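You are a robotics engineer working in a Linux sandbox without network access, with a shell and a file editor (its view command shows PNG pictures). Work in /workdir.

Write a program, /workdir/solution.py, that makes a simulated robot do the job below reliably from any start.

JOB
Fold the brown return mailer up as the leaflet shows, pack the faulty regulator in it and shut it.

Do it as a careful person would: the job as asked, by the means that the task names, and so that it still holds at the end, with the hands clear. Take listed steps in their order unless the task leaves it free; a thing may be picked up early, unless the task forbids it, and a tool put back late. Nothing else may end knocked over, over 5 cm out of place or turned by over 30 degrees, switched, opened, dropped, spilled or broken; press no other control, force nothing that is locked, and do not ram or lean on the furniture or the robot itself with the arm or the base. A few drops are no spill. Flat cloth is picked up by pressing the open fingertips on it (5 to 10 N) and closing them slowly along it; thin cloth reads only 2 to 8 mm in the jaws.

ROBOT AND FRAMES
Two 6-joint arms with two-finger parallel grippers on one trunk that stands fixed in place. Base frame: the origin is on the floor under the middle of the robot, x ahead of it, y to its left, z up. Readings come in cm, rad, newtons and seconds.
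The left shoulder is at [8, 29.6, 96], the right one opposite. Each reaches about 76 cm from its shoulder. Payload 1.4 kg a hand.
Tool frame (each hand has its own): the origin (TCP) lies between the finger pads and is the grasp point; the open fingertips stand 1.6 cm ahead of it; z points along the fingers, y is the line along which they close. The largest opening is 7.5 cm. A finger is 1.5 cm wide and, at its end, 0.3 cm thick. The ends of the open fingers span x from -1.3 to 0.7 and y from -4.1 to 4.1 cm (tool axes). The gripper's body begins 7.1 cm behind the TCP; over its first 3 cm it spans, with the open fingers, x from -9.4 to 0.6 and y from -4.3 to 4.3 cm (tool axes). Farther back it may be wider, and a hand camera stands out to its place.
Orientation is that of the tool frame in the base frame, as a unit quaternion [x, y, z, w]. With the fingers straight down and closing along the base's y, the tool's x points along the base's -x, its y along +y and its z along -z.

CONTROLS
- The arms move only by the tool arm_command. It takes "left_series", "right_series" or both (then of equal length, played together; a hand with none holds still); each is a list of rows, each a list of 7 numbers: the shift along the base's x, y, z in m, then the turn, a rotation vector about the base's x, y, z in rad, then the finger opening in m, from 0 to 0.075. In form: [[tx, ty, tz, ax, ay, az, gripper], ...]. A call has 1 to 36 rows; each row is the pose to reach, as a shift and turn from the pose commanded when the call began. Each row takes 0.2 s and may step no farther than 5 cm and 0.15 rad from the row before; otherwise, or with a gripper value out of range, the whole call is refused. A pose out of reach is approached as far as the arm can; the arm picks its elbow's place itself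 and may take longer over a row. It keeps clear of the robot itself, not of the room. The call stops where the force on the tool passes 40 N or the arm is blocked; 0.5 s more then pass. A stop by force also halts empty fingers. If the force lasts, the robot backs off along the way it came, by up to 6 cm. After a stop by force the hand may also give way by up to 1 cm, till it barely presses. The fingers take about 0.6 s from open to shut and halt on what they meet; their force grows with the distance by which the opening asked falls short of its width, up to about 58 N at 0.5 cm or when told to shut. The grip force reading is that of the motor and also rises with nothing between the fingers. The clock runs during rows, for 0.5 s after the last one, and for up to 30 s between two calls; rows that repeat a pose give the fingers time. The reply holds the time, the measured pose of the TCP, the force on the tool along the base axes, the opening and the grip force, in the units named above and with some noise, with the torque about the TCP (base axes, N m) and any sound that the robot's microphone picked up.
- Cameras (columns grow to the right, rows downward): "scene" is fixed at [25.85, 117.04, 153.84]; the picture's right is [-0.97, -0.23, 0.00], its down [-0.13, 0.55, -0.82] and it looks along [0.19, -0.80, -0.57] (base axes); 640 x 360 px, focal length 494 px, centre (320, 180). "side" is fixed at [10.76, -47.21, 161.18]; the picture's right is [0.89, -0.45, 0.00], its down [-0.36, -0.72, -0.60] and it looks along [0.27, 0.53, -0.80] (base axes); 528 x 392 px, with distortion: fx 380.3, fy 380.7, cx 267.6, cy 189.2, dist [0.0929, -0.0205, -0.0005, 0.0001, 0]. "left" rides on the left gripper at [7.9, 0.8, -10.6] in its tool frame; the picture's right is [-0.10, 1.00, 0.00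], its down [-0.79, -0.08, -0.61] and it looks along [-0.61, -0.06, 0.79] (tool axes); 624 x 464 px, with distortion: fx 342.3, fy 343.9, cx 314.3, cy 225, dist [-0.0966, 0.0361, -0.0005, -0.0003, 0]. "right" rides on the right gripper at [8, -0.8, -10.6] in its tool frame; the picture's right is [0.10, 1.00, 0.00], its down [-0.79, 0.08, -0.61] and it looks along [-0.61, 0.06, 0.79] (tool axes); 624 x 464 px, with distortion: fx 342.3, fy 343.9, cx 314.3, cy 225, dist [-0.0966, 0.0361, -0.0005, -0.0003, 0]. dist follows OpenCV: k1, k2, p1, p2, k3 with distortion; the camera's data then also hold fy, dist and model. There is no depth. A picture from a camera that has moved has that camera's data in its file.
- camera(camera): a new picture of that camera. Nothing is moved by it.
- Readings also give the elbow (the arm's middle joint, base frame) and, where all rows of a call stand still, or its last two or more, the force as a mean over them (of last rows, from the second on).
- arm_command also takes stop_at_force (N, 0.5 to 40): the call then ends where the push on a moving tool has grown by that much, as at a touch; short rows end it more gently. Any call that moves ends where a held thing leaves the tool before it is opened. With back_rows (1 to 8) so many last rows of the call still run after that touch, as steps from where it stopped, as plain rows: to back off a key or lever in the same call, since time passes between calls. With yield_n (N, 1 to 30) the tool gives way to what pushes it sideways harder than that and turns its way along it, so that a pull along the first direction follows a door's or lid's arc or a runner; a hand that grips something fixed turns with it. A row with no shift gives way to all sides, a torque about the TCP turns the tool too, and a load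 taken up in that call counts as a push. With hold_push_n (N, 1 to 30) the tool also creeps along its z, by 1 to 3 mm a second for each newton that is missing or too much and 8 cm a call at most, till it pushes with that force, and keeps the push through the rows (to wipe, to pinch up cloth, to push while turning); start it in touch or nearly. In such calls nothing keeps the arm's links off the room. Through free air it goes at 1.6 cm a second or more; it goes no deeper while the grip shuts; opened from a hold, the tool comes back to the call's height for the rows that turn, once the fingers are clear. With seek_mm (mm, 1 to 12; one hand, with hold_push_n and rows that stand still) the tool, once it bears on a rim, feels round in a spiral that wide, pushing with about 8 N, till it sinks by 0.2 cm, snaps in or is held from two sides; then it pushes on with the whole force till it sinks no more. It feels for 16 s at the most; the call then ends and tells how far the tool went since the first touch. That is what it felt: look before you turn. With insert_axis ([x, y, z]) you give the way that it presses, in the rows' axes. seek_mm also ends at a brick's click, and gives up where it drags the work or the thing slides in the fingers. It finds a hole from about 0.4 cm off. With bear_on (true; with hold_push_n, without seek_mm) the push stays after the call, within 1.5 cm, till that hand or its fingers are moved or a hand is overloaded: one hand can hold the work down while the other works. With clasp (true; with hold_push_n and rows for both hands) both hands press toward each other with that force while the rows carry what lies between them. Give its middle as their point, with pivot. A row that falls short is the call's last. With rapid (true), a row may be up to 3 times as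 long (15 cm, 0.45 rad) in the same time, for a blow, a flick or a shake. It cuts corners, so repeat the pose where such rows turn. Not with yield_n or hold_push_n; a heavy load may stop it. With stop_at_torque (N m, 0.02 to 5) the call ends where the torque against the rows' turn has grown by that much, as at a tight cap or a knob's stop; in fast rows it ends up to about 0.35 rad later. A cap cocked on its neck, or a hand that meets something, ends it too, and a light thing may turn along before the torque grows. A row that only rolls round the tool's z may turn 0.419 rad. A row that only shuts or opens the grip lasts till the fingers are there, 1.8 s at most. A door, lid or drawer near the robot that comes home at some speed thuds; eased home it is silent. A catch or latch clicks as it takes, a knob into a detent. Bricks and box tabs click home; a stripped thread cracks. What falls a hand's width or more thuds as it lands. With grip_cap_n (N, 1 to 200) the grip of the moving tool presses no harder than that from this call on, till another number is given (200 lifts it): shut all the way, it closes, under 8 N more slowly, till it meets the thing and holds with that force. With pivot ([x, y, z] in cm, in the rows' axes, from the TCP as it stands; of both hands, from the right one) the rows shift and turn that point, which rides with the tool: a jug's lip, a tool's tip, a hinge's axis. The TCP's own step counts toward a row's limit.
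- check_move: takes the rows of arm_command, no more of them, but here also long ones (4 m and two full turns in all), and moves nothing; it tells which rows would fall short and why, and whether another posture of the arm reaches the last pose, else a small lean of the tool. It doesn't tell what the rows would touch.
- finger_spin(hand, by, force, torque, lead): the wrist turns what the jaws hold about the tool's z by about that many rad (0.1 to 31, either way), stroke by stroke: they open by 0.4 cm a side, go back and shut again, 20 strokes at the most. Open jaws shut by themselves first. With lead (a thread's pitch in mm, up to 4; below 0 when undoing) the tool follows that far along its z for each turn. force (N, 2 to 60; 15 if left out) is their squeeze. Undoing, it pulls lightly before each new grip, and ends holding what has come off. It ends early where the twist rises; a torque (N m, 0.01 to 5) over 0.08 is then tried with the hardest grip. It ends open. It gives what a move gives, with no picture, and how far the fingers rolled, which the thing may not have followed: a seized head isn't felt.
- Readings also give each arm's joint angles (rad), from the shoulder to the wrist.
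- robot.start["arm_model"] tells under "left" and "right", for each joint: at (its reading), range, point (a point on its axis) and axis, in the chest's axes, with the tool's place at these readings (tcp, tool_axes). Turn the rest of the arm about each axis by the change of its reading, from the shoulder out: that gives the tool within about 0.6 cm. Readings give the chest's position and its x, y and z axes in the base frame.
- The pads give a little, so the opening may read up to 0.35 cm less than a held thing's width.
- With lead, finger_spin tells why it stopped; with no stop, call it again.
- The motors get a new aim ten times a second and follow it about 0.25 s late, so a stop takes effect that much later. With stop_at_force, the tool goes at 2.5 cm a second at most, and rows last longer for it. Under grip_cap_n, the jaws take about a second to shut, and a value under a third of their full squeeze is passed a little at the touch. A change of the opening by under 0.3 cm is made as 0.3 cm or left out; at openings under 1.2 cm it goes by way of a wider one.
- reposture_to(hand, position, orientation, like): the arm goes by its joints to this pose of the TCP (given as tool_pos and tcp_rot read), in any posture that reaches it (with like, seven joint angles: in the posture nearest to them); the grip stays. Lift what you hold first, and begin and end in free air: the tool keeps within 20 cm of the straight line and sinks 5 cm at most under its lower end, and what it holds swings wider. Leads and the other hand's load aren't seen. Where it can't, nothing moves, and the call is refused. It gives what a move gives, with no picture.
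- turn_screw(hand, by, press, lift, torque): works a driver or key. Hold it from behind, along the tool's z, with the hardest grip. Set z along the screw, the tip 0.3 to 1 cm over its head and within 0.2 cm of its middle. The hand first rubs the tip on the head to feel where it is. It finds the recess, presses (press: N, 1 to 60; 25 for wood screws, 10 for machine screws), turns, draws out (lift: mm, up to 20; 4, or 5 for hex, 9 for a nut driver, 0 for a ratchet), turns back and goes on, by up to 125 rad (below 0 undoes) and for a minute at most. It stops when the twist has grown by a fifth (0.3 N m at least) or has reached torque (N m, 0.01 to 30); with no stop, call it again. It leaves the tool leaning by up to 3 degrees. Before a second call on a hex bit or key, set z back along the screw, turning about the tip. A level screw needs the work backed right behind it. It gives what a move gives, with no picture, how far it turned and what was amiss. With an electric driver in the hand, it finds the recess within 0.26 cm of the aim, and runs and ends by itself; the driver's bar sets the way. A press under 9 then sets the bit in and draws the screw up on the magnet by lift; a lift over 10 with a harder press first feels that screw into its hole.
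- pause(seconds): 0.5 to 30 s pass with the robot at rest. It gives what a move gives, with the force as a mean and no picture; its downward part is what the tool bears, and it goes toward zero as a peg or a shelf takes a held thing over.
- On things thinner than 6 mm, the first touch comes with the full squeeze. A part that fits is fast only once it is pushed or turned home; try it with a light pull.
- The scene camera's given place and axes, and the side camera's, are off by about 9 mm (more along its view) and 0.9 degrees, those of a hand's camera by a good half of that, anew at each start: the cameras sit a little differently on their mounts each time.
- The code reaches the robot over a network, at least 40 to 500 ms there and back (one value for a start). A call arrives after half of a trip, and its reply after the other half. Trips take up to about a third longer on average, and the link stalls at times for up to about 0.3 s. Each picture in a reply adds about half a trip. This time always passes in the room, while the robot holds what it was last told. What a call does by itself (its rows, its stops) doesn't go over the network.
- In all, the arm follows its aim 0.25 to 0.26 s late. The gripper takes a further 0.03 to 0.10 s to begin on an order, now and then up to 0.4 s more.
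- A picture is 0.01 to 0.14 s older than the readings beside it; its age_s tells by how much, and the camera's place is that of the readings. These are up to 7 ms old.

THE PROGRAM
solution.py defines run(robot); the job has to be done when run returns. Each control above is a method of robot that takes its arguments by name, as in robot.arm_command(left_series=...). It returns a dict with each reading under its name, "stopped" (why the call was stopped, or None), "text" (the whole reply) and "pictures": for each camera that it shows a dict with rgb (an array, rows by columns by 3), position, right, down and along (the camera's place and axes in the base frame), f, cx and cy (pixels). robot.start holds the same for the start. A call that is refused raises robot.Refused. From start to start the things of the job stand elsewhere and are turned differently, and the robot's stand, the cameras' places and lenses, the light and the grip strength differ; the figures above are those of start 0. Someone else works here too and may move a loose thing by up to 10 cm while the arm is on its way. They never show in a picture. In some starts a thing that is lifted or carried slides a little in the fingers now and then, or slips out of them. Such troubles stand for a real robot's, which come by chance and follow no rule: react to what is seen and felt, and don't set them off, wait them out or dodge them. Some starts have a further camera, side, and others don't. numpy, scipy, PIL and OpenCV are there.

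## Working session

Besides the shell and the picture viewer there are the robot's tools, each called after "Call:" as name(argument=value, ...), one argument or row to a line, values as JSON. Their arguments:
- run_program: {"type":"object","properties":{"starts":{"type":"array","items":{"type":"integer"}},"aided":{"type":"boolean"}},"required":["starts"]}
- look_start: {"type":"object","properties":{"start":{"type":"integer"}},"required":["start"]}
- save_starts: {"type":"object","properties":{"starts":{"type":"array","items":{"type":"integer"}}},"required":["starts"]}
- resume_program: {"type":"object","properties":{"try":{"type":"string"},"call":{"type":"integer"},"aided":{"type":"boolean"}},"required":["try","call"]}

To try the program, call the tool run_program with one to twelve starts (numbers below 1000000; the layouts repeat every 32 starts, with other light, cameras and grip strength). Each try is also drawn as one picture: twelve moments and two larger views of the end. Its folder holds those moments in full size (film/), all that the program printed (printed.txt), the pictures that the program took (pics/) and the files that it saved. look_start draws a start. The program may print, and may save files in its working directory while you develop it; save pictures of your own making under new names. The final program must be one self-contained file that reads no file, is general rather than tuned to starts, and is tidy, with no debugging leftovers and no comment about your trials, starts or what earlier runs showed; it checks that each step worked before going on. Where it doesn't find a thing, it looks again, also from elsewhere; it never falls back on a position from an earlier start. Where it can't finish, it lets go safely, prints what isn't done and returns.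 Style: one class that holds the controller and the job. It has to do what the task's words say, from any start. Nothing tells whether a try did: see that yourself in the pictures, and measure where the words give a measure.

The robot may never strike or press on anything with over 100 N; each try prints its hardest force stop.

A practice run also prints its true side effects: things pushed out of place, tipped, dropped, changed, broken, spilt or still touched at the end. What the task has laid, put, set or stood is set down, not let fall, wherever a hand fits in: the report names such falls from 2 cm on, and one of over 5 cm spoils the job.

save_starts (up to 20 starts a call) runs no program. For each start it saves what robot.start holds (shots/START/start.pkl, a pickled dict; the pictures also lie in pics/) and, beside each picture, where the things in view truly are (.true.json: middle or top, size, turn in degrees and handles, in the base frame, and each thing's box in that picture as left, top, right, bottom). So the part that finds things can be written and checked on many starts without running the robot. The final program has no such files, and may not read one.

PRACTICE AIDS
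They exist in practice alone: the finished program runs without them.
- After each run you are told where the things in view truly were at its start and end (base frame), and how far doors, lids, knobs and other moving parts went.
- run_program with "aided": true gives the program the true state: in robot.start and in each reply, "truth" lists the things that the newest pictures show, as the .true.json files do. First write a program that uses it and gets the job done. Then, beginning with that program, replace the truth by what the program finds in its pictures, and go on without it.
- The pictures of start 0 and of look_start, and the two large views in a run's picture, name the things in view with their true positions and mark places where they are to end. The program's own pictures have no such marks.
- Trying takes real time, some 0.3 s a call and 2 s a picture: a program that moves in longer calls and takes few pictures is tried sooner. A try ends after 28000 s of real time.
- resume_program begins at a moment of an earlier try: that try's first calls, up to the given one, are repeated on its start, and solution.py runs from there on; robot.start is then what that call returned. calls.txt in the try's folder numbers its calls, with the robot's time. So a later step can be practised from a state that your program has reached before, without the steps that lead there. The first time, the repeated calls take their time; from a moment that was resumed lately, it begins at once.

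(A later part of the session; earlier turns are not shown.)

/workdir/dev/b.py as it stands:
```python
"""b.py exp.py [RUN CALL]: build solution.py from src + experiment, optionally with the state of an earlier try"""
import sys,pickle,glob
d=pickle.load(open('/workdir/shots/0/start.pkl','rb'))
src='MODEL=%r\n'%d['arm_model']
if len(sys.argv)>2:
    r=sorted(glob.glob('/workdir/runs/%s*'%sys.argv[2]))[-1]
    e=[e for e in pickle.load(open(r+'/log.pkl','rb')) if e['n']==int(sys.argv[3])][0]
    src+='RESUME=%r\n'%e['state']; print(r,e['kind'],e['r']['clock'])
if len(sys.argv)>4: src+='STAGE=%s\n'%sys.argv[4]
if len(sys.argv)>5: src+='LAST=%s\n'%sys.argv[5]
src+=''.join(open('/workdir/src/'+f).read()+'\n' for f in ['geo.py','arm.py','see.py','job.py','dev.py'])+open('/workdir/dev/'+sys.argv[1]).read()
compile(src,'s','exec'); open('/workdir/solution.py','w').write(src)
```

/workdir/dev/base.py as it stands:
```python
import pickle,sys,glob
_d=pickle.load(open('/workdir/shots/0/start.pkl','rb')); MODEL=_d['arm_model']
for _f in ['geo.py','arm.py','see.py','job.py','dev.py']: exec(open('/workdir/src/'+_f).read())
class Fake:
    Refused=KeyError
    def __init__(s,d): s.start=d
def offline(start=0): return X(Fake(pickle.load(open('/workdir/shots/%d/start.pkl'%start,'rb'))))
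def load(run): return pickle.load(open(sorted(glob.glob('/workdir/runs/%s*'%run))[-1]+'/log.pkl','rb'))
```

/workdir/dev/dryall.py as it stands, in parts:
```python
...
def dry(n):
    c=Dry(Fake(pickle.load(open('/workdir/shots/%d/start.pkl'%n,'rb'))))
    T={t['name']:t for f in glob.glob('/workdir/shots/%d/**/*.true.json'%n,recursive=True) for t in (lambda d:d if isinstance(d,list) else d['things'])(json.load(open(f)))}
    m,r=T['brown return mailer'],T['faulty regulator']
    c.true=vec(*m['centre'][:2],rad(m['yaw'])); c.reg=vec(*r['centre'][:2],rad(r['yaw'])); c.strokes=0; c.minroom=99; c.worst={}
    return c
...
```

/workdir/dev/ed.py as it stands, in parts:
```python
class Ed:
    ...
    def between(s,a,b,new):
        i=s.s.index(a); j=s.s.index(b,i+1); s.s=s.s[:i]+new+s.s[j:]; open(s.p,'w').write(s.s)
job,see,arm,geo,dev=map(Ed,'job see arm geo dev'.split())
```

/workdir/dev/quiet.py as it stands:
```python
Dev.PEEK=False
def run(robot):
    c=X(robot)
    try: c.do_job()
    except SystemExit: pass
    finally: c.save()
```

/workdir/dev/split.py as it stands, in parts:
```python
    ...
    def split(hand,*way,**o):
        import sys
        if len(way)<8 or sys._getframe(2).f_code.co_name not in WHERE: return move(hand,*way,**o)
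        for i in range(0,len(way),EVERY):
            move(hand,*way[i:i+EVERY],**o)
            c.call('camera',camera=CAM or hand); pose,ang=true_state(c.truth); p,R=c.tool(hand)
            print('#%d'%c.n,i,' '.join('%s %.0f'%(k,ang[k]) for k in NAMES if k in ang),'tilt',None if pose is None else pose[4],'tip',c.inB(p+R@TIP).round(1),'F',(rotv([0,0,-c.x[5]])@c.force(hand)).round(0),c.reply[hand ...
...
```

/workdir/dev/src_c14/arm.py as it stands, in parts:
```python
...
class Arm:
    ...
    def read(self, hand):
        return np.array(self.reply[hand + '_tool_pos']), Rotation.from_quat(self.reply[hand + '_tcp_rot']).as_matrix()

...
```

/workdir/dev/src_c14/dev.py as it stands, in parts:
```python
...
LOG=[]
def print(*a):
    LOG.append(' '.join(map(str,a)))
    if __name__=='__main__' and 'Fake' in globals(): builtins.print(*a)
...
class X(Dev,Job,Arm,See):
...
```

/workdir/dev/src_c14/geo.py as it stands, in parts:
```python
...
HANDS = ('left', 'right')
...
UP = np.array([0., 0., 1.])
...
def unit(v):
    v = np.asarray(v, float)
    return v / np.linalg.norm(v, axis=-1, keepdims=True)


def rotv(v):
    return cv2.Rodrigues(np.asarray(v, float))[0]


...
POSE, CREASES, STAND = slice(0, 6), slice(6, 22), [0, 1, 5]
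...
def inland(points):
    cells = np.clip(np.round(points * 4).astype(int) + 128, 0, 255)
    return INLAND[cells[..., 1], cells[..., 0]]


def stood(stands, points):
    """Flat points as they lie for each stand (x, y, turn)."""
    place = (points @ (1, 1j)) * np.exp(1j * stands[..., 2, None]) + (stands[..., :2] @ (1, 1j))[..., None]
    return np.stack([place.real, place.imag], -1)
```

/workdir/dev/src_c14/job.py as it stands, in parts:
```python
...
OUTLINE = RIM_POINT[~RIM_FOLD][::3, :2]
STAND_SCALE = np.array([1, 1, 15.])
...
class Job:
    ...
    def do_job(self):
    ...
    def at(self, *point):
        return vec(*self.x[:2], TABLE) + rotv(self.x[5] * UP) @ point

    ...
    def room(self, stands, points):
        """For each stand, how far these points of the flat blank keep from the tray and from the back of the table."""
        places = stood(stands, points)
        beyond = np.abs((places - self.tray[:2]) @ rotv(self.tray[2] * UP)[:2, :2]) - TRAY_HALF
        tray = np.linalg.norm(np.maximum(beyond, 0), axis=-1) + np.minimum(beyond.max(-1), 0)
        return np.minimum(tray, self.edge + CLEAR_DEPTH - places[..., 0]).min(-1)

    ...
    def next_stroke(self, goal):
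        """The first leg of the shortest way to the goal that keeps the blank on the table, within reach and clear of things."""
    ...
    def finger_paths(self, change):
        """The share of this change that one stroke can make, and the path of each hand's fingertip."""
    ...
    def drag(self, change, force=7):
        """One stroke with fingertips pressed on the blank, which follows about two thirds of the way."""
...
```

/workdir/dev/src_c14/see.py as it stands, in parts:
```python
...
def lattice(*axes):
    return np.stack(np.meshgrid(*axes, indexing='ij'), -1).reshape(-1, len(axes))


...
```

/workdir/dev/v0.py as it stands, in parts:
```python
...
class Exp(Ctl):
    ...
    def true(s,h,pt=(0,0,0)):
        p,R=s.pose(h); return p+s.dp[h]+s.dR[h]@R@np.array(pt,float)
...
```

```bash
cd /workdir; cat > dev/e1.py <<'E'
exec(open('/workdir/dev/ed.py').read())
job("            self.drag(self.next_stroke(goal))\n","            self.drag(*self.next_stroke(goal))\n")
job('''    def next_stroke(self, goal):
        """The first leg of the shortest way to the goal that keeps the blank on the table, within reach and clear of things."""
''','''    def next_stroke(self, goal, shortest=4.5):
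        """The change to aim at and the fingers' paths; in a shorter stroke the arms would only bend."""
        for leg in self.first_legs(goal)[:60]:
            size = np.linalg.norm(leg * STAND_SCALE)
            lengths = (1.3 * size + 1.5) * 0.82 ** np.arange(14)
            for change in np.outer(lengths[lengths > shortest] / size, leg):
                paths = self.finger_paths(change)
                if paths:
                    return change, paths
        middle = self.at(0, 4.5, 0)[:2]
        change = np.r_[6 * unit((self.edge + 10, 10) - middle), 0]
        return change, {'left' if middle[1] > 0 else 'right': np.linspace(middle, middle + change[:2], 10)}

    def first_legs(self, goal):
        """First legs of ways to the goal, the best first: short, with the blank on the table, within reach and clear of things."""
''')
job('''        return first[np.where((lengths[0] > 2.5) | (lengths[1] < 0.01), cost, np.inf).argmin()]
''','''        order = cost.argsort()
        return first[order[((lengths[0] > 2.5) | (lengths[1] < 0.01))[order]]]
''')
job.between('''    def finger_paths(self, change):''','''    def drag(self, change''','''    def finger_paths(self, change):
        """The path of each hand's fingertip that makes this change, if there are such."""
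        stand, spots = self.x[STAND], lattice(np.arange(-20, 21, 1.5), np.arange(-10, 27, 1.5))
        spots, steps = spots[inland(spots) > 1.6], np.linspace(0, change, 10)
        paths = stood(stand + steps, spots)
        slipped = (stood(stand + steps / 2, spots) - stand[:2]) @ rotv(stand[2] * UP)[:2, :2]
        usable = (inland(slipped).min(0) > 1.2) & (paths[..., 0].min(0) > self.edge + 2)
        reach = [np.linalg.norm(paths - self.arm[hand]['point'][0, :2], axis=-1) for hand in HANDS]
        left, right = (np.flatnonzero(usable & (far.max(0) < 57) & (far.min(0) > 27)) for far in reach)
        apart = np.linalg.norm(spots[left, None] - spots[right], axis=-1)
        abreast = (paths[..., 1][:, left, None] - paths[..., 1][:, None, right]).min(0)
        score = np.minimum(apart, 24) + 0.2 * np.minimum(abreast, 20) - 0.1 * (reach[0].max(0)[left, None] + reach[1].max(0)[right])
        score[(apart < 17) | (abreast < 10)] = -np.inf
        if np.isfinite(score).any():
            i, j = np.unravel_index(score.argmax(), score.shape)
            return {'left': paths[:, left[i]], 'right': paths[:, right[j]]}

''')
E
cat dev/ed.py
```

```text
class Ed:
    def __init__(s,f): s.p='/workdir/src/'+f+'.py'; s.s=open(s.p).read()
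    def __call__(s,a,b):
        assert s.s.count(a)==1,(s.s.count(a),a); s.s=s.s.replace(a,b); open(s.p,'w').write(s.s)
    def between(s,a,b,new):
        i=s.s.index(a); j=s.s.index(b,i+1); s.s=s.s[:i]+new+s.s[j:]; open(s.p,'w').write(s.s)
job,see,arm,geo,dev=map(Ed,'job see arm geo dev'.split())
```

```bash
cd /workdir; cat >> dev/e1.py <<'E'
job('''    def drag(self, change, force=7):
        """One stroke with fingertips pressed on the blank, which follows about two thirds of the way."""
        stand, (change, paths), ways = self.x[STAND], self.finger_paths(change), {}
''','''    def drag(self, change, paths, force=7):
        """One stroke with fingertips pressed on the blank, which follows a good half of the way."""
        stand, ways = self.x[STAND], {}
''')
job("stand + 0.67 * change","stand + 0.58 * change")
E
python3 dev/e1.py
cat > dev/drylay.py <<'E'
"""dry run of lay_out only, with lag and random following"""
import sys
A=sys.argv[1:]; sys.argv=sys.argv[:1]
src=open('/workdir/dev/dryall.py').read().split("if __name__=='__main__':")[0]
exec(src)
rng=np.random.default_rng(int(A[0]))
class Lay(Dry):
    def drag(s,c,paths,**k):
        st=s.x[STAND].copy(); X.drag(s,c,paths); L=np.linalg.norm(c*STAND_SCALE)
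        f=max(L-1.7,0)/L*rng.uniform(.5,.8)
        if len(paths)==1: f=.43
        s.x[STAND]=st+f*c+rng.normal(size=3)*(.04,.04,.003)*L
        s.strokes+=1; s.minroom=min(s.minroom,s.room(s.x[STAND],OUTLINE)); s.hist.append((len(paths),round(L)))
        s.minmid=min(s.minmid,s.at(0,4.5,0)[0]-s.edge)
Dry=Lay
for n in map(int,A[1:]):
    c=dry(n); c.hist=[]; c.minmid=99; c.stage_count=0; LAST=2; t=time.time(); out=io.StringIO()
    try:
        with contextlib.redirect_stdout(out): c.do_job()
    except SystemExit: pass
    L=LOG[:]; LOG.clear()
    builtins.print(n,c.true*(1,1,57.3),'str',c.strokes,c.hist,'room %.1f mid %.1f'%(c.minroom,c.minmid),'%.0fs'%(time.time()-t),[l for l in L if l.startswith(('Not','Trou'))])
E
(python3 dev/drylay.py 0 $(seq 0 15) > dev/o1.txt 2>&1 &  python3 dev/drylay.py 0 $(seq 16 31) > dev/o2.txt 2>&1; wait); cat dev/o1.txt dev/o2.txt | cut -c1-260
```

```text
0 [43.1 24.  34. ] str 1 [(2, 17)] room 3.1 mid 16.5 3s []
1 [ 46.9    2.6  -99.01] str 3 [(2, 9), (2, 26), (2, 18)] room 4.0 mid 11.3 4s []
2 [ 40.7  15.7 -67. ] str 3 [(2, 9), (2, 6), (2, 16)] room 1.1 mid 17.3 4s []
3 [  47.6    12.7  -100.01] str 4 [(2, 12), (2, 22), (2, 11), (2, 5)] room 3.2 mid 10.2 5s []
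4 [41.2  6.1 28. ] str 2 [(2, 16), (2, 5)] room 2.9 mid 15.9 3s []
5 [49.9 13.5 62. ] str 2 [(2, 15), (2, 12)] room 3.1 mid 15.0 3s []
6 [ 41.   11.3 -53. ] str 2 [(2, 8), (2, 17)] room 2.7 mid 16.8 3s []
7 [ 46.5  20.9 -17. ] str 2 [(2, 7), (2, 8)] room 3.6 mid 15.2 3s []
8 [53.7 15.4 26. ] str 2 [(2, 8), (2, 6)] room 7.2 mid 10.4 3s []
9 [ 48.3   3.3 -52. ] str 2 [(2, 10), (2, 20)] room 3.5 mid 14.7 3s []
10 [  33.7    23.   -105.01] str 3 [(2, 13), (2, 32), (2, 5)] room 2.3 mid 12.7 4s []
11 [  45.9    22.5  -142.01] str 3 [(2, 19), (2, 28), (2, 18)] room 4.0 mid 14.2 4s []
12 [ 49.6  24.8 -58. ] str 4 [(1, 6), (2, 8), (2, 16), (2, 5)] room 0.3 mid 9.9 4s []
13 [ 38.5  23.9 -32. ] str 1 [(2, 18)] room 2.9 mid 17.6 2s []
14 [  37.8    19.   -108.01] str 3 [(2, 13), (2, 26), (2, 14)] room 3.2 mid 15.2 4s []
15 [49.6 32.7 50. ] str 6 [(1, 6), (2, 7), (2, 5), (2, 5), (2, 6), (2, 7)] room 3.9 mid 10.7 7s []
16 [ 53.6   27.3  164.01] str 5 [(2, 10), (2, 12), (2, 14), (2, 15), (2, 20)] room 1.6 mid 10.3 6s []
17 [ 40.9    6.8  -77.01] str 3 [(2, 10), (2, 8), (2, 22)] room 0.2 mid 15.8 5s []
18 [  42.5    12.3  -110.01] str 3 [(2, 14), (2, 10), (2, 27)] room 1.2 mid 15.6 4s []
19 [ 49.5  19.9 -32. ] str 4 [(2, 5), (2, 6), (2, 9), (2, 6)] room 4.5 mid 11.1 5s []
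20 [ 46.5  22.1 -34. ] str 3 [(1, 6), (2, 16), (2, 5)] room 5.8 mid 10.0 4s []
21 [44.  16.5 -2. ] str 1 [(2, 6)] room 1.8 mid 18.7 2s []
22 [  39.6    12.2  -113.01] str 3 [(2, 13), (2, 27), (2, 21)] room 3.1 mid 13.8 4s []
23 [ 49.2   24.4  -77.01] str 3 [(2, 6), (2, 10), (2, 21)] room -0.2 mid 10.1 4s []
24 [42. 11. 20.] str 1 [(2, 9)] room 4.5 mid 15.6 2s []
25 [  48.5    21.3  -103.01] str 4 [(2, 5), (2, 12), (2, 23), (2, 9)] room 1.4 mid 10.5 5s []
26 [ 46.7   18.   -68.01] str 3 [(2, 9), (2, 6), (2, 16)] room -0.6 mid 16.0 3s []
27 [  46.3    26.2  -112.01] str 4 [(2, 13), (2, 12), (2, 17), (2, 23)] room 1.1 mid 15.0 5s []
28 [ 39.4    5.6  -80.01] str 4 [(2, 10), (2, 22), (2, 10), (2, 6)] room 2.7 mid 15.7 4s []
29 [ 39.6   9.9 -59. ] str 2 [(2, 8), (2, 20)] room 2.4 mid 15.9 3s []
30 [ 49.3  27.9 -58. ] str 4 [(1, 6), (1, 6), (2, 9), (2, 20)] room -0.6 mid 10.3 5s []
31 [ 46.9   12.7  -75.01] str 3 [(2, 10), (2, 7), (2, 18)] room 0.3 mid 13.7 4s []
```

```bash
cd /workdir; python3 - <<'E'
import json,glob
for f in glob.glob('/workdir/shots/26/**/*scene*.true.json',recursive=True):
    d=json.load(open(f)); d=d if isinstance(d,list) else d['things']
    for t in d:
        if 'now' not in t: print({k:v for k,v in t.items() if k!='box'})
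E
sed -e "s#exec(src)#exec(src.replace(\"exec(open('/workdir/dev/base.py').read())\",\"exec(open('/workdir/dev/base.py').read().replace('/workdir/src/','/workdir/dev/src_c14/'))\"))#" -e 's/def drag(s,c,paths,\*\*k):/def drag(s,c0,**k):\n        c,paths=s.finger_paths(c0)/' -e 's/X.drag(s,c,paths)/X.drag(s,c0)/' dev/drylay.py > dev/drylay_old.py
(for s in 1 2 3; do python3 dev/drylay.py $s 2 12 17 23 26 30 31 25; done > dev/o1.txt 2>&1 &  for s in 1 2 3; do python3 dev/drylay_old.py $s 2 12 17 23 26 30 31 25; done > dev/o2.txt 2>&1; wait); sort -n dev/o1.txt | cut -c1-200; echo; sort -n dev/o2.txt | cut -c1-200
```

```text
{'name': 'brown return mailer', 'centre': [46.7, 18.0, 74.1], 'size': [18.6, 11.3, 0.3], 'yaw': -68.0, 'tilt': 0, 'foot_top_z': [74.0, 74.3]}
{'name': 'faulty regulator', 'centre': [52.5, -20.9, 76.0], 'size': [10.8, 5.2, 3.2], 'yaw': 174.0, 'tilt': 0, 'foot_top_z': [74.4, 77.6]}
{'name': 'brown return mailer inside', 'top': [47.1, 18.1, 74.3], 'size': [14.2, 8.6], 'yaw': -68.0}
2 [ 40.7  15.7 -67. ] str 4 [(2, 9), (2, 6), (2, 5), (2, 14)] room -0.9 mid 17.2 5s []
2 [ 40.7  15.7 -67. ] str 4 [(2, 9), (2, 8), (2, 18), (2, 6)] room -1.3 mid 16.6 6s []
2 [ 40.7  15.7 -67. ] str 5 [(2, 9), (2, 7), (2, 6), (2, 15), (2, 5)] room -0.5 mid 16.8 6s []
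12 [ 49.6  24.8 -58. ] str 4 [(1, 6), (2, 10), (2, 15), (2, 8)] room -0.2 mid 10.7 5s []
12 [ 49.6  24.8 -58. ] str 4 [(1, 6), (2, 9), (2, 15), (2, 6)] room 0.3 mid 9.8 5s []
12 [ 49.6  24.8 -58. ] str 5 [(1, 6), (2, 9), (2, 16), (2, 9), (2, 5)] room 0.3 mid 10.2 5s []
17 [ 40.9    6.8  -77.01] str 3 [(2, 10), (2, 7), (2, 19)] room 1.4 mid 16.5 4s []
17 [ 40.9    6.8  -77.01] str 3 [(2, 10), (2, 8), (2, 20)] room 1.1 mid 17.4 4s []
17 [ 40.9    6.8  -77.01] str 3 [(2, 10), (2, 8), (2, 21)] room 1.2 mid 16.6 5s []
23 [ 49.2   24.4  -77.01] str 3 [(2, 6), (2, 10), (2, 23)] room -0.5 mid 10.2 4s []
23 [ 49.2   24.4  -77.01] str 4 [(2, 6), (2, 10), (2, 22), (2, 5)] room -1.2 mid 10.5 5s []
23 [ 49.2   24.4  -77.01] str 4 [(2, 6), (2, 10), (2, 24), (2, 5)] room -0.9 mid 8.8 5s []
25 [  48.5    21.3  -103.01] str 4 [(2, 5), (2, 12), (2, 23), (2, 8)] room 1.4 mid 9.8 5s []
25 [  48.5    21.3  -103.01] str 5 [(2, 5), (2, 12), (2, 24), (2, 8), (2, 5)] room 1.0 mid 9.5 6s []
25 [  48.5    21.3  -103.01] str 5 [(2, 5), (2, 24), (2, 18), (2, 7), (2, 6)] room 1.9 mid 10.2 6s []
26 [ 46.7   18.   -68.01] str 4 [(2, 9), (2, 6), (2, 17), (2, 5)] room -0.5 mid 16.9 5s []
26 [ 46.7   18.   -68.01] str 4 [(2, 9), (2, 6), (2, 6), (2, 14)] room -0.2 mid 16.4 5s []
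26 [ 46.7   18.   -68.01] str 5 [(2, 9), (2, 6), (2, 5), (2, 14), (2, 5)] room -1.2 mid 15.9 6s []
30 [ 49.3  27.9 -58. ] str 5 [(1, 6), (1, 6), (2, 8), (2, 21), (2, 6)] room -0.9 mid 9.9 7s []
30 [ 49.3  27.9 -58. ] str 5 [(1, 6), (1, 6), (2, 9), (2, 20), (2, 5)] room -0.4 mid 10.2 6s []
30 [ 49.3  27.9 -58. ] str 5 [(1, 6), (1, 6), (2, 9), (2, 21), (2, 8)] room -0.5 mid 10.9 7s []
31 [ 46.9   12.7  -75.01] str 3 [(2, 10), (2, 9), (2, 20)] room -1.1 mid 14.8 4s []
31 [ 46.9   12.7  -75.01] str 4 [(2, 10), (2, 7), (2, 18), (2, 6)] room 0.1 mid 13.9 5s []
31 [ 46.9   12.7  -75.01] str 4 [(2, 10), (2, 7), (2, 19), (2, 8)] room 1.0 mid 13.2 6s []

2 [ 40.7  15.7 -67. ] str 3 [(2, 8), (2, 7), (2, 18)] room -1.5 mid 17.2 4s []
2 [ 40.7  15.7 -67. ] str 4 [(2, 8), (2, 7), (2, 19), (2, 5)] room -1.8 mid 16.7 5s []
2 [ 40.7  15.7 -67. ] str 4 [(2, 8), (2, 7), (2, 20), (2, 4)] room -1.1 mid 18.1 6s []
12 [ 49.6  24.8 -58. ] str 4 [(1, 5), (2, 9), (2, 16), (2, 5)] room 0.2 mid 10.2 5s []
12 [ 49.6  24.8 -58. ] str 6 [(1, 5), (2, 9), (2, 16), (2, 9), (2, 5), (2, 3)] room 0.1 mid 10.4 7s []
12 [ 49.6  24.8 -58. ] str 7 [(1, 5), (2, 5), (2, 4), (1, 5), (2, 15), (2, 4), (2, 3)] room 0.1 mid 10.7 8s []
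17 [ 40.9    6.8  -77.01] str 4 [(2, 9), (2, 12), (2, 16), (2, 5)] room 1.6 mid 16.6 5s []
17 [ 40.9    6.8  -77.01] str 4 [(2, 9), (2, 6), (2, 21), (2, 8)] room 0.9 mid 17.3 5s []
17 [ 40.9    6.8  -77.01] str 4 [(2, 9), (2, 7), (2, 22), (2, 4)] room 0.3 mid 15.3 5s []
23 [ 49.2   24.4  -77.01] str 3 [(2, 6), (2, 9), (2, 24)] room -0.5 mid 10.2 4s []
23 [ 49.2   24.4  -77.01] str 4 [(2, 6), (2, 9), (2, 24), (2, 4)] room -0.2 mid 9.9 4s []
23 [ 49.2   24.4  -77.01] str 4 [(2, 6), (2, 9), (2, 25), (2, 5)] room -0.5 mid 10.0 5s []
25 [  48.5    21.3  -103.01] str 5 [(2, 4), (2, 11), (2, 23), (2, 8), (2, 4)] room 0.3 mid 9.9 5s []
25 [  48.5    21.3  -103.01] str 6 [(2, 4), (2, 11), (2, 24), (2, 13), (2, 6), (2, 4)] room 0.9 mid 10.3 7s []
25 [  48.5    21.3  -103.01] str 6 [(2, 4), (2, 11), (2, 25), (2, 8), (2, 5), (2, 4)] room 0.9 mid 10.0 6s []
26 [ 46.7   18.   -68.01] str 3 [(2, 9), (2, 7), (2, 19)] room -2.1 mid 17.5 4s []
26 [ 46.7   18.   -68.01] str 4 [(2, 9), (2, 5), (2, 5), (2, 16)] room -1.0 mid 16.5 5s []
26 [ 46.7   18.   -68.01] str 5 [(2, 9), (2, 7), (2, 5), (2, 16), (2, 4)] room -2.1 mid 16.4 6s []
30 [ 49.3  27.9 -58. ] str 4 [(1, 5), (1, 5), (2, 9), (2, 22)] room -0.7 mid 11.1 5s []
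30 [ 49.3  27.9 -58. ] str 5 [(1, 5), (1, 5), (2, 9), (2, 22), (2, 7)] room -0.7 mid 11.3 5s []
30 [ 49.3  27.9 -58. ] str 6 [(1, 5), (1, 5), (2, 9), (2, 21), (2, 8), (2, 4)] room -0.5 mid 10.5 6s []
31 [ 46.9   12.7  -75.01] str 3 [(2, 9), (2, 6), (2, 18)] room 0.3 mid 13.6 4s []
31 [ 46.9   12.7  -75.01] str 4 [(2, 9), (2, 6), (2, 5), (2, 17)] room -0.4 mid 14.0 5s []
31 [ 46.9   12.7  -75.01] str 4 [(2, 9), (2, 8), (2, 21), (2, 3)] room -1.4 mid 14.6 5s []
```

```bash
cd /workdir; python3 dev/b.py quiet.py
```

```text
(no output)
```

Call:
run_program(
  starts=[143,140,126,122,119,130],
  aided=true,
)

```text
start 143: the program ran to its end; ended at 1136 s after 433 calls; force stops 0; side effects: none; picture: runs/109_start143/film.png
truly, at the start (base frame, cm): brown return mailer middle [49.6, 32.7, 74.1], turned 50.0 degrees; faulty regulator middle [50.5, -6.0, 76.0], turned 151.0 degrees; brown return mailer inside top [49.3, 32.9, 74.3], turned 50.0 degrees; brown return mailer left lid wing middle [30.4, 35.6, 74.1], turned to 0.0 degrees (shut 90.0, open 0.0); brown return mailer lid middle [37.0, 43.3, 74.1], turned to -0.0 degrees (shut 90.0, open 0.0); brown return mailer tuck flap middle [31.1, 48.3, 74.1], turned to -0.0 degrees (shut 90.0, open 0.0); brown return mailer left back ear middle [35.9, 29.2, 74.1], turned to 0.0 degrees (shut 90.0, open 0.0); brown return mailer back wall middle [43.2, 38.1, 74.1], turned to -0.0 degrees (shut 90.0, open 0.0); brown return mailer right lid wing middle [43.4, 51.1, 74.1], turned to 0.0 degrees (shut 90.0, open 0.0); brown return mailer left outer wall middle [41.8, 23.5, 74.1], turned to -0.0 degrees (shut 90.0, open 0.0); brown return mailer left wall top middle [39.9, 21.2, 74.1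], turned to 0.0 degrees (shut 90.0, open 0.0); brown return mailer left inner wall middle [38.0, 19.0, 74.1], turned to 0.0 degrees (shut 90.0, open 0.0); brown return mailer right back ear middle [50.7, 46.7, 74.1], turned to 0.0 degrees (shut 90.0, open 0.0); brown return mailer left front ear middle [48.4, 18.7, 74.1], turned to -0.0 degrees (shut 90.0, open 0.0); brown return mailer right outer wall middle [57.3, 41.9, 74.1], turned to -0.0 degrees (shut 90.0, open 0.0); brown return mailer front wall middle [55.9, 27.4, 74.1], turned to 0.0 degrees (shut 90.0, open 0.0)
truly, at the end (base frame, cm): brown return mailer middle [39.5, 15.9, 74.1], turned -87.0 degrees; faulty regulator middle [40.0, 15.3, 75.9], turned -106.0 degrees; brown return mailer inside top [39.9, 15.9, 74.3], turned -87.0 degrees; brown return mailer left wall top middle [39.0, 24.9, 79.4], turned to 91.7 degrees (shut 90.0, open 0.0); brown return mailer left front ear middle [35.8, 24.7, 76.7], turned to 89.5 degrees (shut 90.0, open 0.0); brown return mailer left outer wall middle [39.0, 25.2, 76.8], turned to 89.5 degrees (shut 90.0, open 0.0); brown return mailer left inner wall middle [39.0, 24.5, 76.8], turned to 87.6 degrees (shut 90.0, open 0.0); brown return mailer left lid wing middle [39.1, 24.0, 77.3], turned to 92.6 degrees (shut 90.0, open 0.0); brown return mailer left back ear middle [42.1, 25.0, 76.6], turned to 89.5 degrees (shut 90.0, open 0.0); brown return mailer lid middle [39.5, 15.9, 79.2], turned to 91.0 degrees (shut 90.0, open 0.0); brown return mailer front wall middle [33.8, 15.6, 76.8], turned to 89.0 degrees (shut 90.0, open 0.0); brown return mailer tuck flap middle [34.1, 15.6, 76.7], turned to 88.5 degrees (shut 90.0, open 0.0); brown return mailer back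 wall middle [45.1, 16.2, 76.8], turned to 91.4 degrees (shut 90.0, open 0.0)
truly, parts that move: brown return mailer left lid wing turns from 90 (shut) to 0 (open) degrees: 0 at the start, 0 to 155.4 on the way, 92.6 at the end; brown return mailer lid turns from 90 (shut) to 0 (open) degrees: -0 at the start, -10.6 to 91 on the way, 91 at the end; brown return mailer tuck flap turns from 90 (shut) to 0 (open) degrees: -0 at the start, -0 to 119.9 on the way, 88.5 at the end; brown return mailer left back ear turns from 90 (shut) to 0 (open) degrees: 0 at the start, -53.7 to 147.7 on the way, 89.5 at the end; brown return mailer back wall turns from 90 (shut) to 0 (open) degrees: -0 at the start, -0.1 to 153.2 on the way, 91.4 at the end; brown return mailer right lid wing turns from 90 (shut) to 0 (open) degrees: 0 at the start, 0 to 153.9 on the way, 91.6 at the end; brown return mailer left outer wall turns from 90 (shut) to 0 (open) degrees: -0 at the start, -0.2 to 90.5 on the way, 89.5 at the end; brown return mailer left wall top turns from 90 (shut) to 0 (open) degrees: 0 at the start, -0.2 to 98.9 on the way, 91.7 at the end
20 433 The regulator is packed and the mailer is shut.

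start 140: the program ran to its end; ended at 1069 s after 406 calls; force stops 0; side effects: none; picture: runs/109_start140/film.png
truly, at the start (base frame, cm): brown return mailer middle [49.6, 24.8, 74.1], turned -58.0 degrees; faulty regulator middle [53.1, -13.1, 76.0], turned 22.0 degrees; brown return mailer inside top [49.9, 25.0, 74.3], turned -58.0 degrees; brown return mailer left front ear middle [36.6, 30.3, 74.1], turned to -0.0 degrees (shut 90.0, open 0.0); brown return mailer left wall top middle [41.7, 37.6, 74.1], turned to 0.0 degrees (shut 90.0, open 0.0); brown return mailer left inner wall middle [40.2, 40.1, 74.1], turned to 0.0 degrees (shut 90.0, open 0.0); brown return mailer left outer wall middle [43.3, 35.0, 74.1], turned to -0.0 degrees (shut 90.0, open 0.0); brown return mailer front wall middle [42.5, 20.5, 74.1], turned to 0.0 degrees (shut 90.0, open 0.0); brown return mailer left back ear middle [50.5, 38.9, 74.1], turned to 0.0 degrees (shut 90.0, open 0.0); brown return mailer back wall middle [56.6, 29.2, 74.1], turned to -0.0 degrees (shut 90.0, open 0.0); brown return mailer left lid wing middle [58.3, 42.1, 74.1], turned to 0.0 degrees (shut 90.0, open 0.0); brown return mailer right front ear middle [48.6, 10.8, 74.1], turned to -0.0 degrees (shut 90.0, open 0.0); brown return mailer right outer wall middle [55.9, 14.6, 74.1], turned to -0.0 degrees (shut 90.0, open 0.0); brown return mailer lid middle [63.6, 33.5, 74.1], turned to -0.0 degrees (shut 90.0, open 0.0); brown return mailer right back ear middle [62.5, 19.4, 74.1], turned to 0.0 degrees (shut 90.0, open 0.0); brown return mailer right wall top middle [57.4, 12.1, 74.1], turned to 0.0 degrees (shut 90.0, open 0.0)
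truly, at the end (base frame, cm): brown return mailer middle [41.5, 11.1, 74.1], turned -88.0 degrees; faulty regulator middle [41.7, 11.3, 75.9], turned 93.0 degrees; brown return mailer inside top [41.9, 11.2, 74.3], turned -88.0 degrees; brown return mailer left wall top middle [41.1, 20.2, 79.4], turned to 92.2 degrees (shut 90.0, open 0.0); brown return mailer left front ear middle [37.9, 20.0, 76.7], turned to 89.5 degrees (shut 90.0, open 0.0); brown return mailer left outer wall middle [41.1, 20.5, 76.8], turned to 89.5 degrees (shut 90.0, open 0.0); brown return mailer left inner wall middle [41.1, 19.8, 76.8], turned to 87.1 degrees (shut 90.0, open 0.0); brown return mailer left lid wing middle [41.2, 19.3, 77.3], turned to 92.2 degrees (shut 90.0, open 0.0); brown return mailer left back ear middle [44.2, 20.3, 76.6], turned to 89.5 degrees (shut 90.0, open 0.0); brown return mailer lid middle [41.5, 11.2, 79.2], turned to 91.1 degrees (shut 90.0, open 0.0); brown return mailer front wall middle [35.8, 10.9, 76.8], turned to 89.1 degrees (shut 90.0, open 0.0); brown return mailer tuck flap middle [36.1, 10.9, 76.7], turned to 88.5 degrees (shut 90.0, open 0.0); regulator tray middle [52.7, -13.2, 74.7], turned 22.0 degrees; brown return mailer back wall middle [47.1, 11.4, 76.8], turned to 91.3 degrees (shut 90.0, open 0.0)
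truly, parts that move: brown return mailer left front ear turns from 90 (shut) to 0 (open) degrees: -0 at the start, -0 to 166.4 on the way, 89.5 at the end; brown return mailer left wall top turns from 90 (shut) to 0 (open) degrees: 0 at the start, 0 to 98.5 on the way, 92.2 at the end; brown return mailer left inner wall turns from 90 (shut) to 0 (open) degrees: 0 at the start, 0 to 111.1 on the way, 87.1 at the end; brown return mailer left outer wall turns from 90 (shut) to 0 (open) degrees: -0 at the start, -0.1 to 90.5 on the way, 89.5 at the end; brown return mailer front wall turns from 90 (shut) to 0 (open) degrees: 0 at the start, 0 to 92.6 on the way, 89.1 at the end; brown return mailer left back ear turns from 90 (shut) to 0 (open) degrees: 0 at the start, -50.6 to 148.8 on the way, 89.5 at the end; brown return mailer back wall turns from 90 (shut) to 0 (open) degrees: -0 at the start, -0.1 to 152.3 on the way, 91.3 at the end; brown return mailer left lid wing turns from 90 (shut) to 0 (open) degrees: 0 at the start, 0 to 155 on the way, 92.2 at the end
20 406 The regulator is packed and the mailer is shut.

start 126: the program ran to its end; ended at 1098 s after 418 calls; force stops 0; side effects: none; picture: runs/109_start126/film.png
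truly, at the start (base frame, cm): brown return mailer middle [49.3, 27.9, 74.1], turned -58.0 degrees; faulty regulator middle [56.7, -11.7, 76.0], turned -88.0 degrees; brown return mailer inside top [49.6, 28.1, 74.3], turned -58.0 degrees; brown return mailer left front ear middle [36.3, 33.3, 74.1], turned to -0.0 degrees (shut 90.0, open 0.0); brown return mailer front wall middle [42.2, 23.5, 74.1], turned to 0.0 degrees (shut 90.0, open 0.0); brown return mailer left outer wall middle [42.9, 38.1, 74.1], turned to -0.0 degrees (shut 90.0, open 0.0); brown return mailer left wall top middle [41.4, 40.6, 74.1], turned to 0.0 degrees (shut 90.0, open 0.0); brown return mailer left inner wall middle [39.8, 43.1, 74.1], turned to 0.0 degrees (shut 90.0, open 0.0); brown return mailer right front ear middle [48.4, 13.8, 74.1], turned to -0.0 degrees (shut 90.0, open 0.0); brown return mailer left back ear middle [50.2, 41.9, 74.1], turned to 0.0 degrees (shut 90.0, open 0.0); brown return mailer back wall middle [56.3, 32.3, 74.1], turned to -0.0 degrees (shut 90.0, open 0.0); brown return mailer right outer wall middle [55.6, 17.7, 74.1], turned to -0.0 degrees (shut 90.0, open 0.0); brown return mailer right wall top middle [57.2, 15.1, 74.1], turned to 0.0 degrees (shut 90.0, open 0.0); brown return mailer right inner wall middle [58.7, 12.7, 74.1], turned to 0.0 degrees (shut 90.0, open 0.0); brown return mailer right back ear middle [62.2, 22.5, 74.1], turned to 0.0 degrees (shut 90.0, open 0.0); brown return mailer left lid wing middle [58.0, 45.2, 74.1], turned to 0.0 degrees (shut 90.0, open 0.0)
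truly, at the end (base frame, cm): brown return mailer middle [40.6, 10.9, 74.1], turned -89.0 degrees; faulty regulator middle [41.4, 10.7, 75.9], turned -87.0 degrees; brown return mailer inside top [41.0, 10.9, 74.3], turned -89.0 degrees; brown return mailer left wall top middle [40.5, 20.0, 79.4], turned to 92.2 degrees (shut 90.0, open 0.0); brown return mailer left front ear middle [37.3, 19.9, 76.7], turned to 89.5 degrees (shut 90.0, open 0.0); brown return mailer left outer wall middle [40.5, 20.3, 76.8], turned to 89.5 degrees (shut 90.0, open 0.0); brown return mailer left inner wall middle [40.5, 19.6, 76.8], turned to 87.0 degrees (shut 90.0, open 0.0); brown return mailer left lid wing middle [40.5, 19.0, 77.3], turned to 94.4 degrees (shut 90.0, open 0.0); brown return mailer left back ear middle [43.6, 20.0, 76.6], turned to 89.5 degrees (shut 90.0, open 0.0); brown return mailer lid middle [40.6, 10.9, 79.2], turned to 91.0 degrees (shut 90.0, open 0.0); brown return mailer front wall middle [34.9, 10.9, 76.8], turned to 89.1 degrees (shut 90.0, open 0.0); brown return mailer tuck flap middle [35.2, 10.9, 76.7], turned to 88.5 degrees (shut 90.0, open 0.0); brown return mailer back wall middle [46.2, 11.0, 76.8], turned to 91.4 degrees (shut 90.0, open 0.0)
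truly, parts that move: brown return mailer left front ear turns from 90 (shut) to 0 (open) degrees: -0 at the start, -0 to 167.3 on the way, 89.5 at the end; brown return mailer front wall turns from 90 (shut) to 0 (open) degrees: 0 at the start, 0 to 91.2 on the way, 89.1 at the end; brown return mailer left outer wall turns from 90 (shut) to 0 (open) degrees: -0 at the start, -0.2 to 90.5 on the way, 89.5 at the end; brown return mailer left wall top turns from 90 (shut) to 0 (open) degrees: 0 at the start, 0 to 98.9 on the way, 92.2 at the end; brown return mailer left inner wall turns from 90 (shut) to 0 (open) degrees: 0 at the start, 0 to 110.3 on the way, 87 at the end; brown return mailer right front ear turns from 90 (shut) to 0 (open) degrees: -0 at the start, -0 to 157.9 on the way, 89.5 at the end; brown return mailer left back ear turns from 90 (shut) to 0 (open) degrees: 0 at the start, -48.1 to 148.8 on the way, 89.5 at the end; brown return mailer back wall turns from 90 (shut) to 0 (open) degrees: -0 at the start, -0 to 151.6 on the way, 91.4 at the end
20 418 The regulator is packed and the mailer is shut.

start 122: the program ran to its end; ended at 1298 s after 459 calls; force stops 0; side effects: none; picture: runs/109_start122/film.png
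truly, at the start (base frame, cm): brown return mailer middle [46.7, 18.0, 74.1], turned -68.0 degrees; faulty regulator middle [52.5, -20.9, 76.0], turned 174.0 degrees; brown return mailer inside top [47.1, 18.1, 74.3], turned -68.0 degrees; brown return mailer left front ear middle [34.9, 25.6, 74.1], turned to -0.0 degrees (shut 90.0, open 0.0); brown return mailer front wall middle [39.0, 14.9, 74.1], turned to 0.0 degrees (shut 90.0, open 0.0); brown return mailer left outer wall middle [42.3, 29.1, 74.1], turned to -0.0 degrees (shut 90.0, open 0.0); brown return mailer left wall top middle [41.2, 31.9, 74.1], turned to 0.0 degrees (shut 90.0, open 0.0); brown return mailer left inner wall middle [40.1, 34.6, 74.1], turned to 0.0 degrees (shut 90.0, open 0.0); brown return mailer left back ear middle [50.1, 31.6, 74.1], turned to 0.0 degrees (shut 90.0, open 0.0); brown return mailer right front ear middle [43.3, 4.3, 74.1], turned to -0.0 degrees (shut 90.0, open 0.0); brown return mailer back wall middle [54.4, 21.0, 74.1], turned to -0.0 degrees (shut 90.0, open 0.0); brown return mailer right outer wall middle [51.1, 6.8, 74.1], turned to -0.0 degrees (shut 90.0, open 0.0); brown return mailer right wall top middle [52.2, 4.0, 74.1], turned to 0.0 degrees (shut 90.0, open 0.0); brown return mailer left lid wing middle [58.4, 33.5, 74.1], turned to 0.0 degrees (shut 90.0, open 0.0); brown return mailer right back ear middle [58.5, 10.3, 74.1], turned to 0.0 degrees (shut 90.0, open 0.0); brown return mailer lid middle [62.0, 24.0, 74.1], turned to -0.0 degrees (shut 90.0, open 0.0)
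truly, at the end (base frame, cm): brown return mailer middle [39.7, 9.7, 74.1], turned -92.0 degrees; faulty regulator middle [40.2, 9.1, 75.9], turned -93.0 degrees; brown return mailer inside top [40.1, 9.7, 74.3], turned -92.0 degrees; brown return mailer left wall top middle [40.1, 18.7, 79.4], turned to 92.2 degrees (shut 90.0, open 0.0); brown return mailer left front ear middle [36.8, 18.9, 76.7], turned to 89.5 degrees (shut 90.0, open 0.0); brown return mailer left outer wall middle [40.1, 19.1, 76.8], turned to 89.5 degrees (shut 90.0, open 0.0); brown return mailer left inner wall middle [40.0, 18.4, 76.8], turned to 87.0 degrees (shut 90.0, open 0.0); brown return mailer left lid wing middle [40.0, 17.9, 77.3], turned to 91.2 degrees (shut 90.0, open 0.0); brown return mailer left back ear middle [43.2, 18.6, 76.6], turned to 89.5 degrees (shut 90.0, open 0.0); regulator tray middle [52.9, -21.0, 74.7], turned 174.0 degrees; brown return mailer front wall middle [34.0, 9.9, 76.8], turned to 89.1 degrees (shut 90.0, open 0.0); brown return mailer tuck flap middle [34.3, 9.9, 76.7], turned to 88.5 degrees (shut 90.0, open 0.0); brown return mailer lid middle [39.8, 9.7, 79.2], turned to 91.0 degrees (shut 90.0, open 0.0)
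truly, parts that move: brown return mailer left front ear turns from 90 (shut) to 0 (open) degrees: -0 at the start, -0 to 164.1 on the way, 89.5 at the end; brown return mailer front wall turns from 90 (shut) to 0 (open) degrees: 0 at the start, 0 to 91.4 on the way, 89.1 at the end; brown return mailer left outer wall turns from 90 (shut) to 0 (open) degrees: -0 at the start, -0 to 90.5 on the way, 89.5 at the end; brown return mailer left wall top turns from 90 (shut) to 0 (open) degrees: 0 at the start, 0 to 98.4 on the way, 92.2 at the end; brown return mailer left inner wall turns from 90 (shut) to 0 (open) degrees: 0 at the start, 0 to 107 on the way, 87 at the end; brown return mailer left back ear turns from 90 (shut) to 0 (open) degrees: 0 at the start, -41.7 to 146.7 on the way, 89.5 at the end; brown return mailer right front ear turns from 90 (shut) to 0 (open) degrees: -0 at the start, -0 to 155.9 on the way, 89.5 at the end; brown return mailer back wall turns from 90 (shut) to 0 (open) degrees: -0 at the start, -0.1 to 149.9 on the way, 91.4 at the end
20 459 The regulator is packed and the mailer is shut.

start 119: the program ran to its end; ended at 1109 s after 410 calls; force stops 0; side effects: none; picture: runs/109_start119/film.png
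truly, at the start (base frame, cm): brown return mailer middle [49.2, 24.4, 74.1], turned -77.0 degrees; faulty regulator middle [58.2, -8.5, 76.0], turned -45.0 degrees; brown return mailer inside top [49.6, 24.5, 74.3], turned -77.0 degrees; brown return mailer left front ear middle [38.7, 33.8, 74.1], turned to -0.0 degrees (shut 90.0, open 0.0); brown return mailer front wall middle [41.1, 22.6, 74.1], turned to 0.0 degrees (shut 90.0, open 0.0); brown return mailer left outer wall middle [46.5, 36.1, 74.1], turned to -0.0 degrees (shut 90.0, open 0.0); brown return mailer left wall top middle [45.8, 39.0, 74.1], turned to 0.0 degrees (shut 90.0, open 0.0); brown return mailer left inner wall middle [45.2, 41.9, 74.1], turned to 0.0 degrees (shut 90.0, open 0.0); brown return mailer left back ear middle [54.6, 37.4, 74.1], turned to 0.0 degrees (shut 90.0, open 0.0); brown return mailer right front ear middle [43.8, 11.4, 74.1], turned to -0.0 degrees (shut 90.0, open 0.0); brown return mailer back wall middle [57.3, 26.3, 74.1], turned to -0.0 degrees (shut 90.0, open 0.0); brown return mailer right outer wall middle [51.8, 12.7, 74.1], turned to -0.0 degrees (shut 90.0, open 0.0); brown return mailer right wall top middle [52.5, 9.8, 74.1], turned to 0.0 degrees (shut 90.0, open 0.0); brown return mailer left lid wing middle [63.1, 38.0, 74.1], turned to 0.0 degrees (shut 90.0, open 0.0); brown return mailer right back ear middle [59.7, 15.1, 74.1], turned to 0.0 degrees (shut 90.0, open 0.0); brown return mailer right inner wall middle [53.2, 7.0, 74.1], turned to 0.0 degrees (shut 90.0, open 0.0)
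truly, at the end (base frame, cm): brown return mailer middle [41.6, 11.4, 74.1], turned -86.0 degrees; faulty regulator middle [42.7, 12.0, 75.9], turned 73.0 degrees; brown return mailer left wall top middle [40.9, 20.4, 79.4], turned to 92.3 degrees (shut 90.0, open 0.0); brown return mailer left front ear middle [37.7, 20.1, 76.7], turned to 89.5 degrees (shut 90.0, open 0.0); brown return mailer left outer wall middle [40.9, 20.7, 76.8], turned to 89.5 degrees (shut 90.0, open 0.0); brown return mailer left inner wall middle [41.0, 20.0, 76.8], turned to 87.0 degrees (shut 90.0, open 0.0); brown return mailer left lid wing middle [41.0, 19.4, 77.3], turned to 93.9 degrees (shut 90.0, open 0.0); brown return mailer left back ear middle [44.0, 20.6, 76.6], turned to 89.5 degrees (shut 90.0, open 0.0); brown return mailer lid middle [41.6, 11.4, 79.2], turned to 91.1 degrees (shut 90.0, open 0.0); brown return mailer front wall middle [35.9, 11.0, 76.8], turned to 89.1 degrees (shut 90.0, open 0.0); brown return mailer tuck flap middle [36.2, 11.0, 76.7], turned to 88.5 degrees (shut 90.0, open 0.0); brown return mailer back wall middle [47.2, 11.8, 76.8], turned to 91.3 degrees (shut 90.0, open 0.0)
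truly, parts that move: brown return mailer left front ear turns from 90 (shut) to 0 (open) degrees: -0 at the start, -0 to 167 on the way, 89.5 at the end; brown return mailer front wall turns from 90 (shut) to 0 (open) degrees: 0 at the start, 0 to 96.9 on the way, 89.1 at the end; brown return mailer left outer wall turns from 90 (shut) to 0 (open) degrees: -0 at the start, -0.2 to 90.5 on the way, 89.5 at the end; brown return mailer left wall top turns from 90 (shut) to 0 (open) degrees: 0 at the start, 0 to 98.9 on the way, 92.3 at the end; brown return mailer left inner wall turns from 90 (shut) to 0 (open) degrees: 0 at the start, 0 to 111.4 on the way, 87 at the end; brown return mailer left back ear turns from 90 (shut) to 0 (open) degrees: 0 at the start, -52.3 to 150.7 on the way, 89.5 at the end; brown return mailer right front ear turns from 90 (shut) to 0 (open) degrees: -0 at the start, -0 to 152.8 on the way, 89.5 at the end; brown return mailer back wall turns from 90 (shut) to 0 (open) degrees: -0 at the start, -0.1 to 152.8 on the way, 91.3 at the end
20 410 The regulator is packed and the mailer is shut.

start 130: the program ran to its end; ended at 1039 s after 396 calls; force stops 0; side effects: none; picture: runs/109_start130/film.png
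truly, at the start (base frame, cm): brown return mailer middle [40.7, 15.7, 74.1], turned -67.0 degrees; faulty regulator middle [46.0, -15.9, 76.0], turned 87.0 degrees; brown return mailer inside top [41.1, 15.8, 74.3], turned -67.0 degrees; brown return mailer left outer wall middle [36.0, 26.7, 74.1], turned to -0.0 degrees (shut 90.0, open 0.0); brown return mailer left wall top middle [34.8, 29.4, 74.1], turned to 0.0 degrees (shut 90.0, open 0.0); brown return mailer left front ear middle [28.7, 22.9, 74.1], turned to -0.0 degrees (shut 90.0, open 0.0); brown return mailer left inner wall middle [33.6, 32.1, 74.1], turned to 0.0 degrees (shut 90.0, open 0.0); brown return mailer left back ear middle [43.7, 29.4, 74.1], turned to 0.0 degrees (shut 90.0, open 0.0); brown return mailer front wall middle [33.1, 12.4, 74.1], turned to 0.0 degrees (shut 90.0, open 0.0); brown return mailer back wall middle [48.4, 18.9, 74.1], turned to -0.0 degrees (shut 90.0, open 0.0); brown return mailer left lid wing middle [51.9, 31.5, 74.1], turned to 0.0 degrees (shut 90.0, open 0.0); brown return mailer lid middle [55.8, 22.2, 74.1], turned to -0.0 degrees (shut 90.0, open 0.0); brown return mailer right outer wall middle [45.5, 4.6, 74.1], turned to -0.0 degrees (shut 90.0, open 0.0); brown return mailer right front ear middle [37.8, 1.9, 74.1], turned to -0.0 degrees (shut 90.0, open 0.0); brown return mailer right back ear middle [52.8, 8.4, 74.1], turned to 0.0 degrees (shut 90.0, open 0.0); brown return mailer right wall top middle [46.7, 1.9, 74.1], turned to 0.0 degrees (shut 90.0, open 0.0)
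truly, at the end (base frame, cm): brown return mailer middle [39.1, 12.8, 74.1], turned -85.0 degrees; faulty regulator middle [39.6, 13.2, 75.9], turned 95.0 degrees; brown return mailer inside top [39.5, 12.9, 74.3], turned -85.0 degrees; brown return mailer left wall top middle [38.4, 21.8, 79.4], turned to 91.5 degrees (shut 90.0, open 0.0); brown return mailer left front ear middle [35.2, 21.5, 76.7], turned to 89.5 degrees (shut 90.0, open 0.0); brown return mailer left outer wall middle [38.3, 22.1, 76.8], turned to 89.5 degrees (shut 90.0, open 0.0); brown return mailer left inner wall middle [38.4, 21.4, 76.8], turned to 87.7 degrees (shut 90.0, open 0.0); brown return mailer left lid wing middle [38.4, 20.9, 77.3], turned to 93.4 degrees (shut 90.0, open 0.0); brown return mailer left back ear middle [41.5, 22.1, 76.6], turned to 89.5 degrees (shut 90.0, open 0.0); regulator tray middle [46.0, -16.3, 74.7], turned 87.0 degrees; brown return mailer lid middle [39.2, 12.8, 79.2], turned to 91.1 degrees (shut 90.0, open 0.0); brown return mailer front wall middle [33.5, 12.3, 76.8], turned to 89.1 degrees (shut 90.0, open 0.0); brown return mailer tuck flap middle [33.8, 12.4, 76.7], turned to 88.5 degrees (shut 90.0, open 0.0); brown return mailer back wall middle [44.7, 13.3, 76.8], turned to 91.4 degrees (shut 90.0, open 0.0)
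truly, parts that move: brown return mailer left outer wall turns from 90 (shut) to 0 (open) degrees: -0 at the start, -0 to 90.5 on the way, 89.5 at the end; brown return mailer left wall top turns from 90 (shut) to 0 (open) degrees: 0 at the start, 0 to 98.1 on the way, 91.5 at the end; brown return mailer left front ear turns from 90 (shut) to 0 (open) degrees: -0 at the start, -0 to 165.8 on the way, 89.5 at the end; brown return mailer left inner wall turns from 90 (shut) to 0 (open) degrees: 0 at the start, 0 to 110.5 on the way, 87.7 at the end; brown return mailer left back ear turns from 90 (shut) to 0 (open) degrees: 0 at the start, -59.2 to 146.2 on the way, 89.5 at the end; brown return mailer front wall turns from 90 (shut) to 0 (open) degrees: 0 at the start, 0 to 91.4 on the way, 89.1 at the end; brown return mailer back wall turns from 90 (shut) to 0 (open) degrees: -0 at the start, -0 to 154.8 on the way, 91.4 at the end; brown return mailer left lid wing turns from 90 (shut) to 0 (open) degrees: 0 at the start, 0 to 156.6 on the way, 93.4 at the end
20 396 The regulator is packed and the mailer is shut.
```

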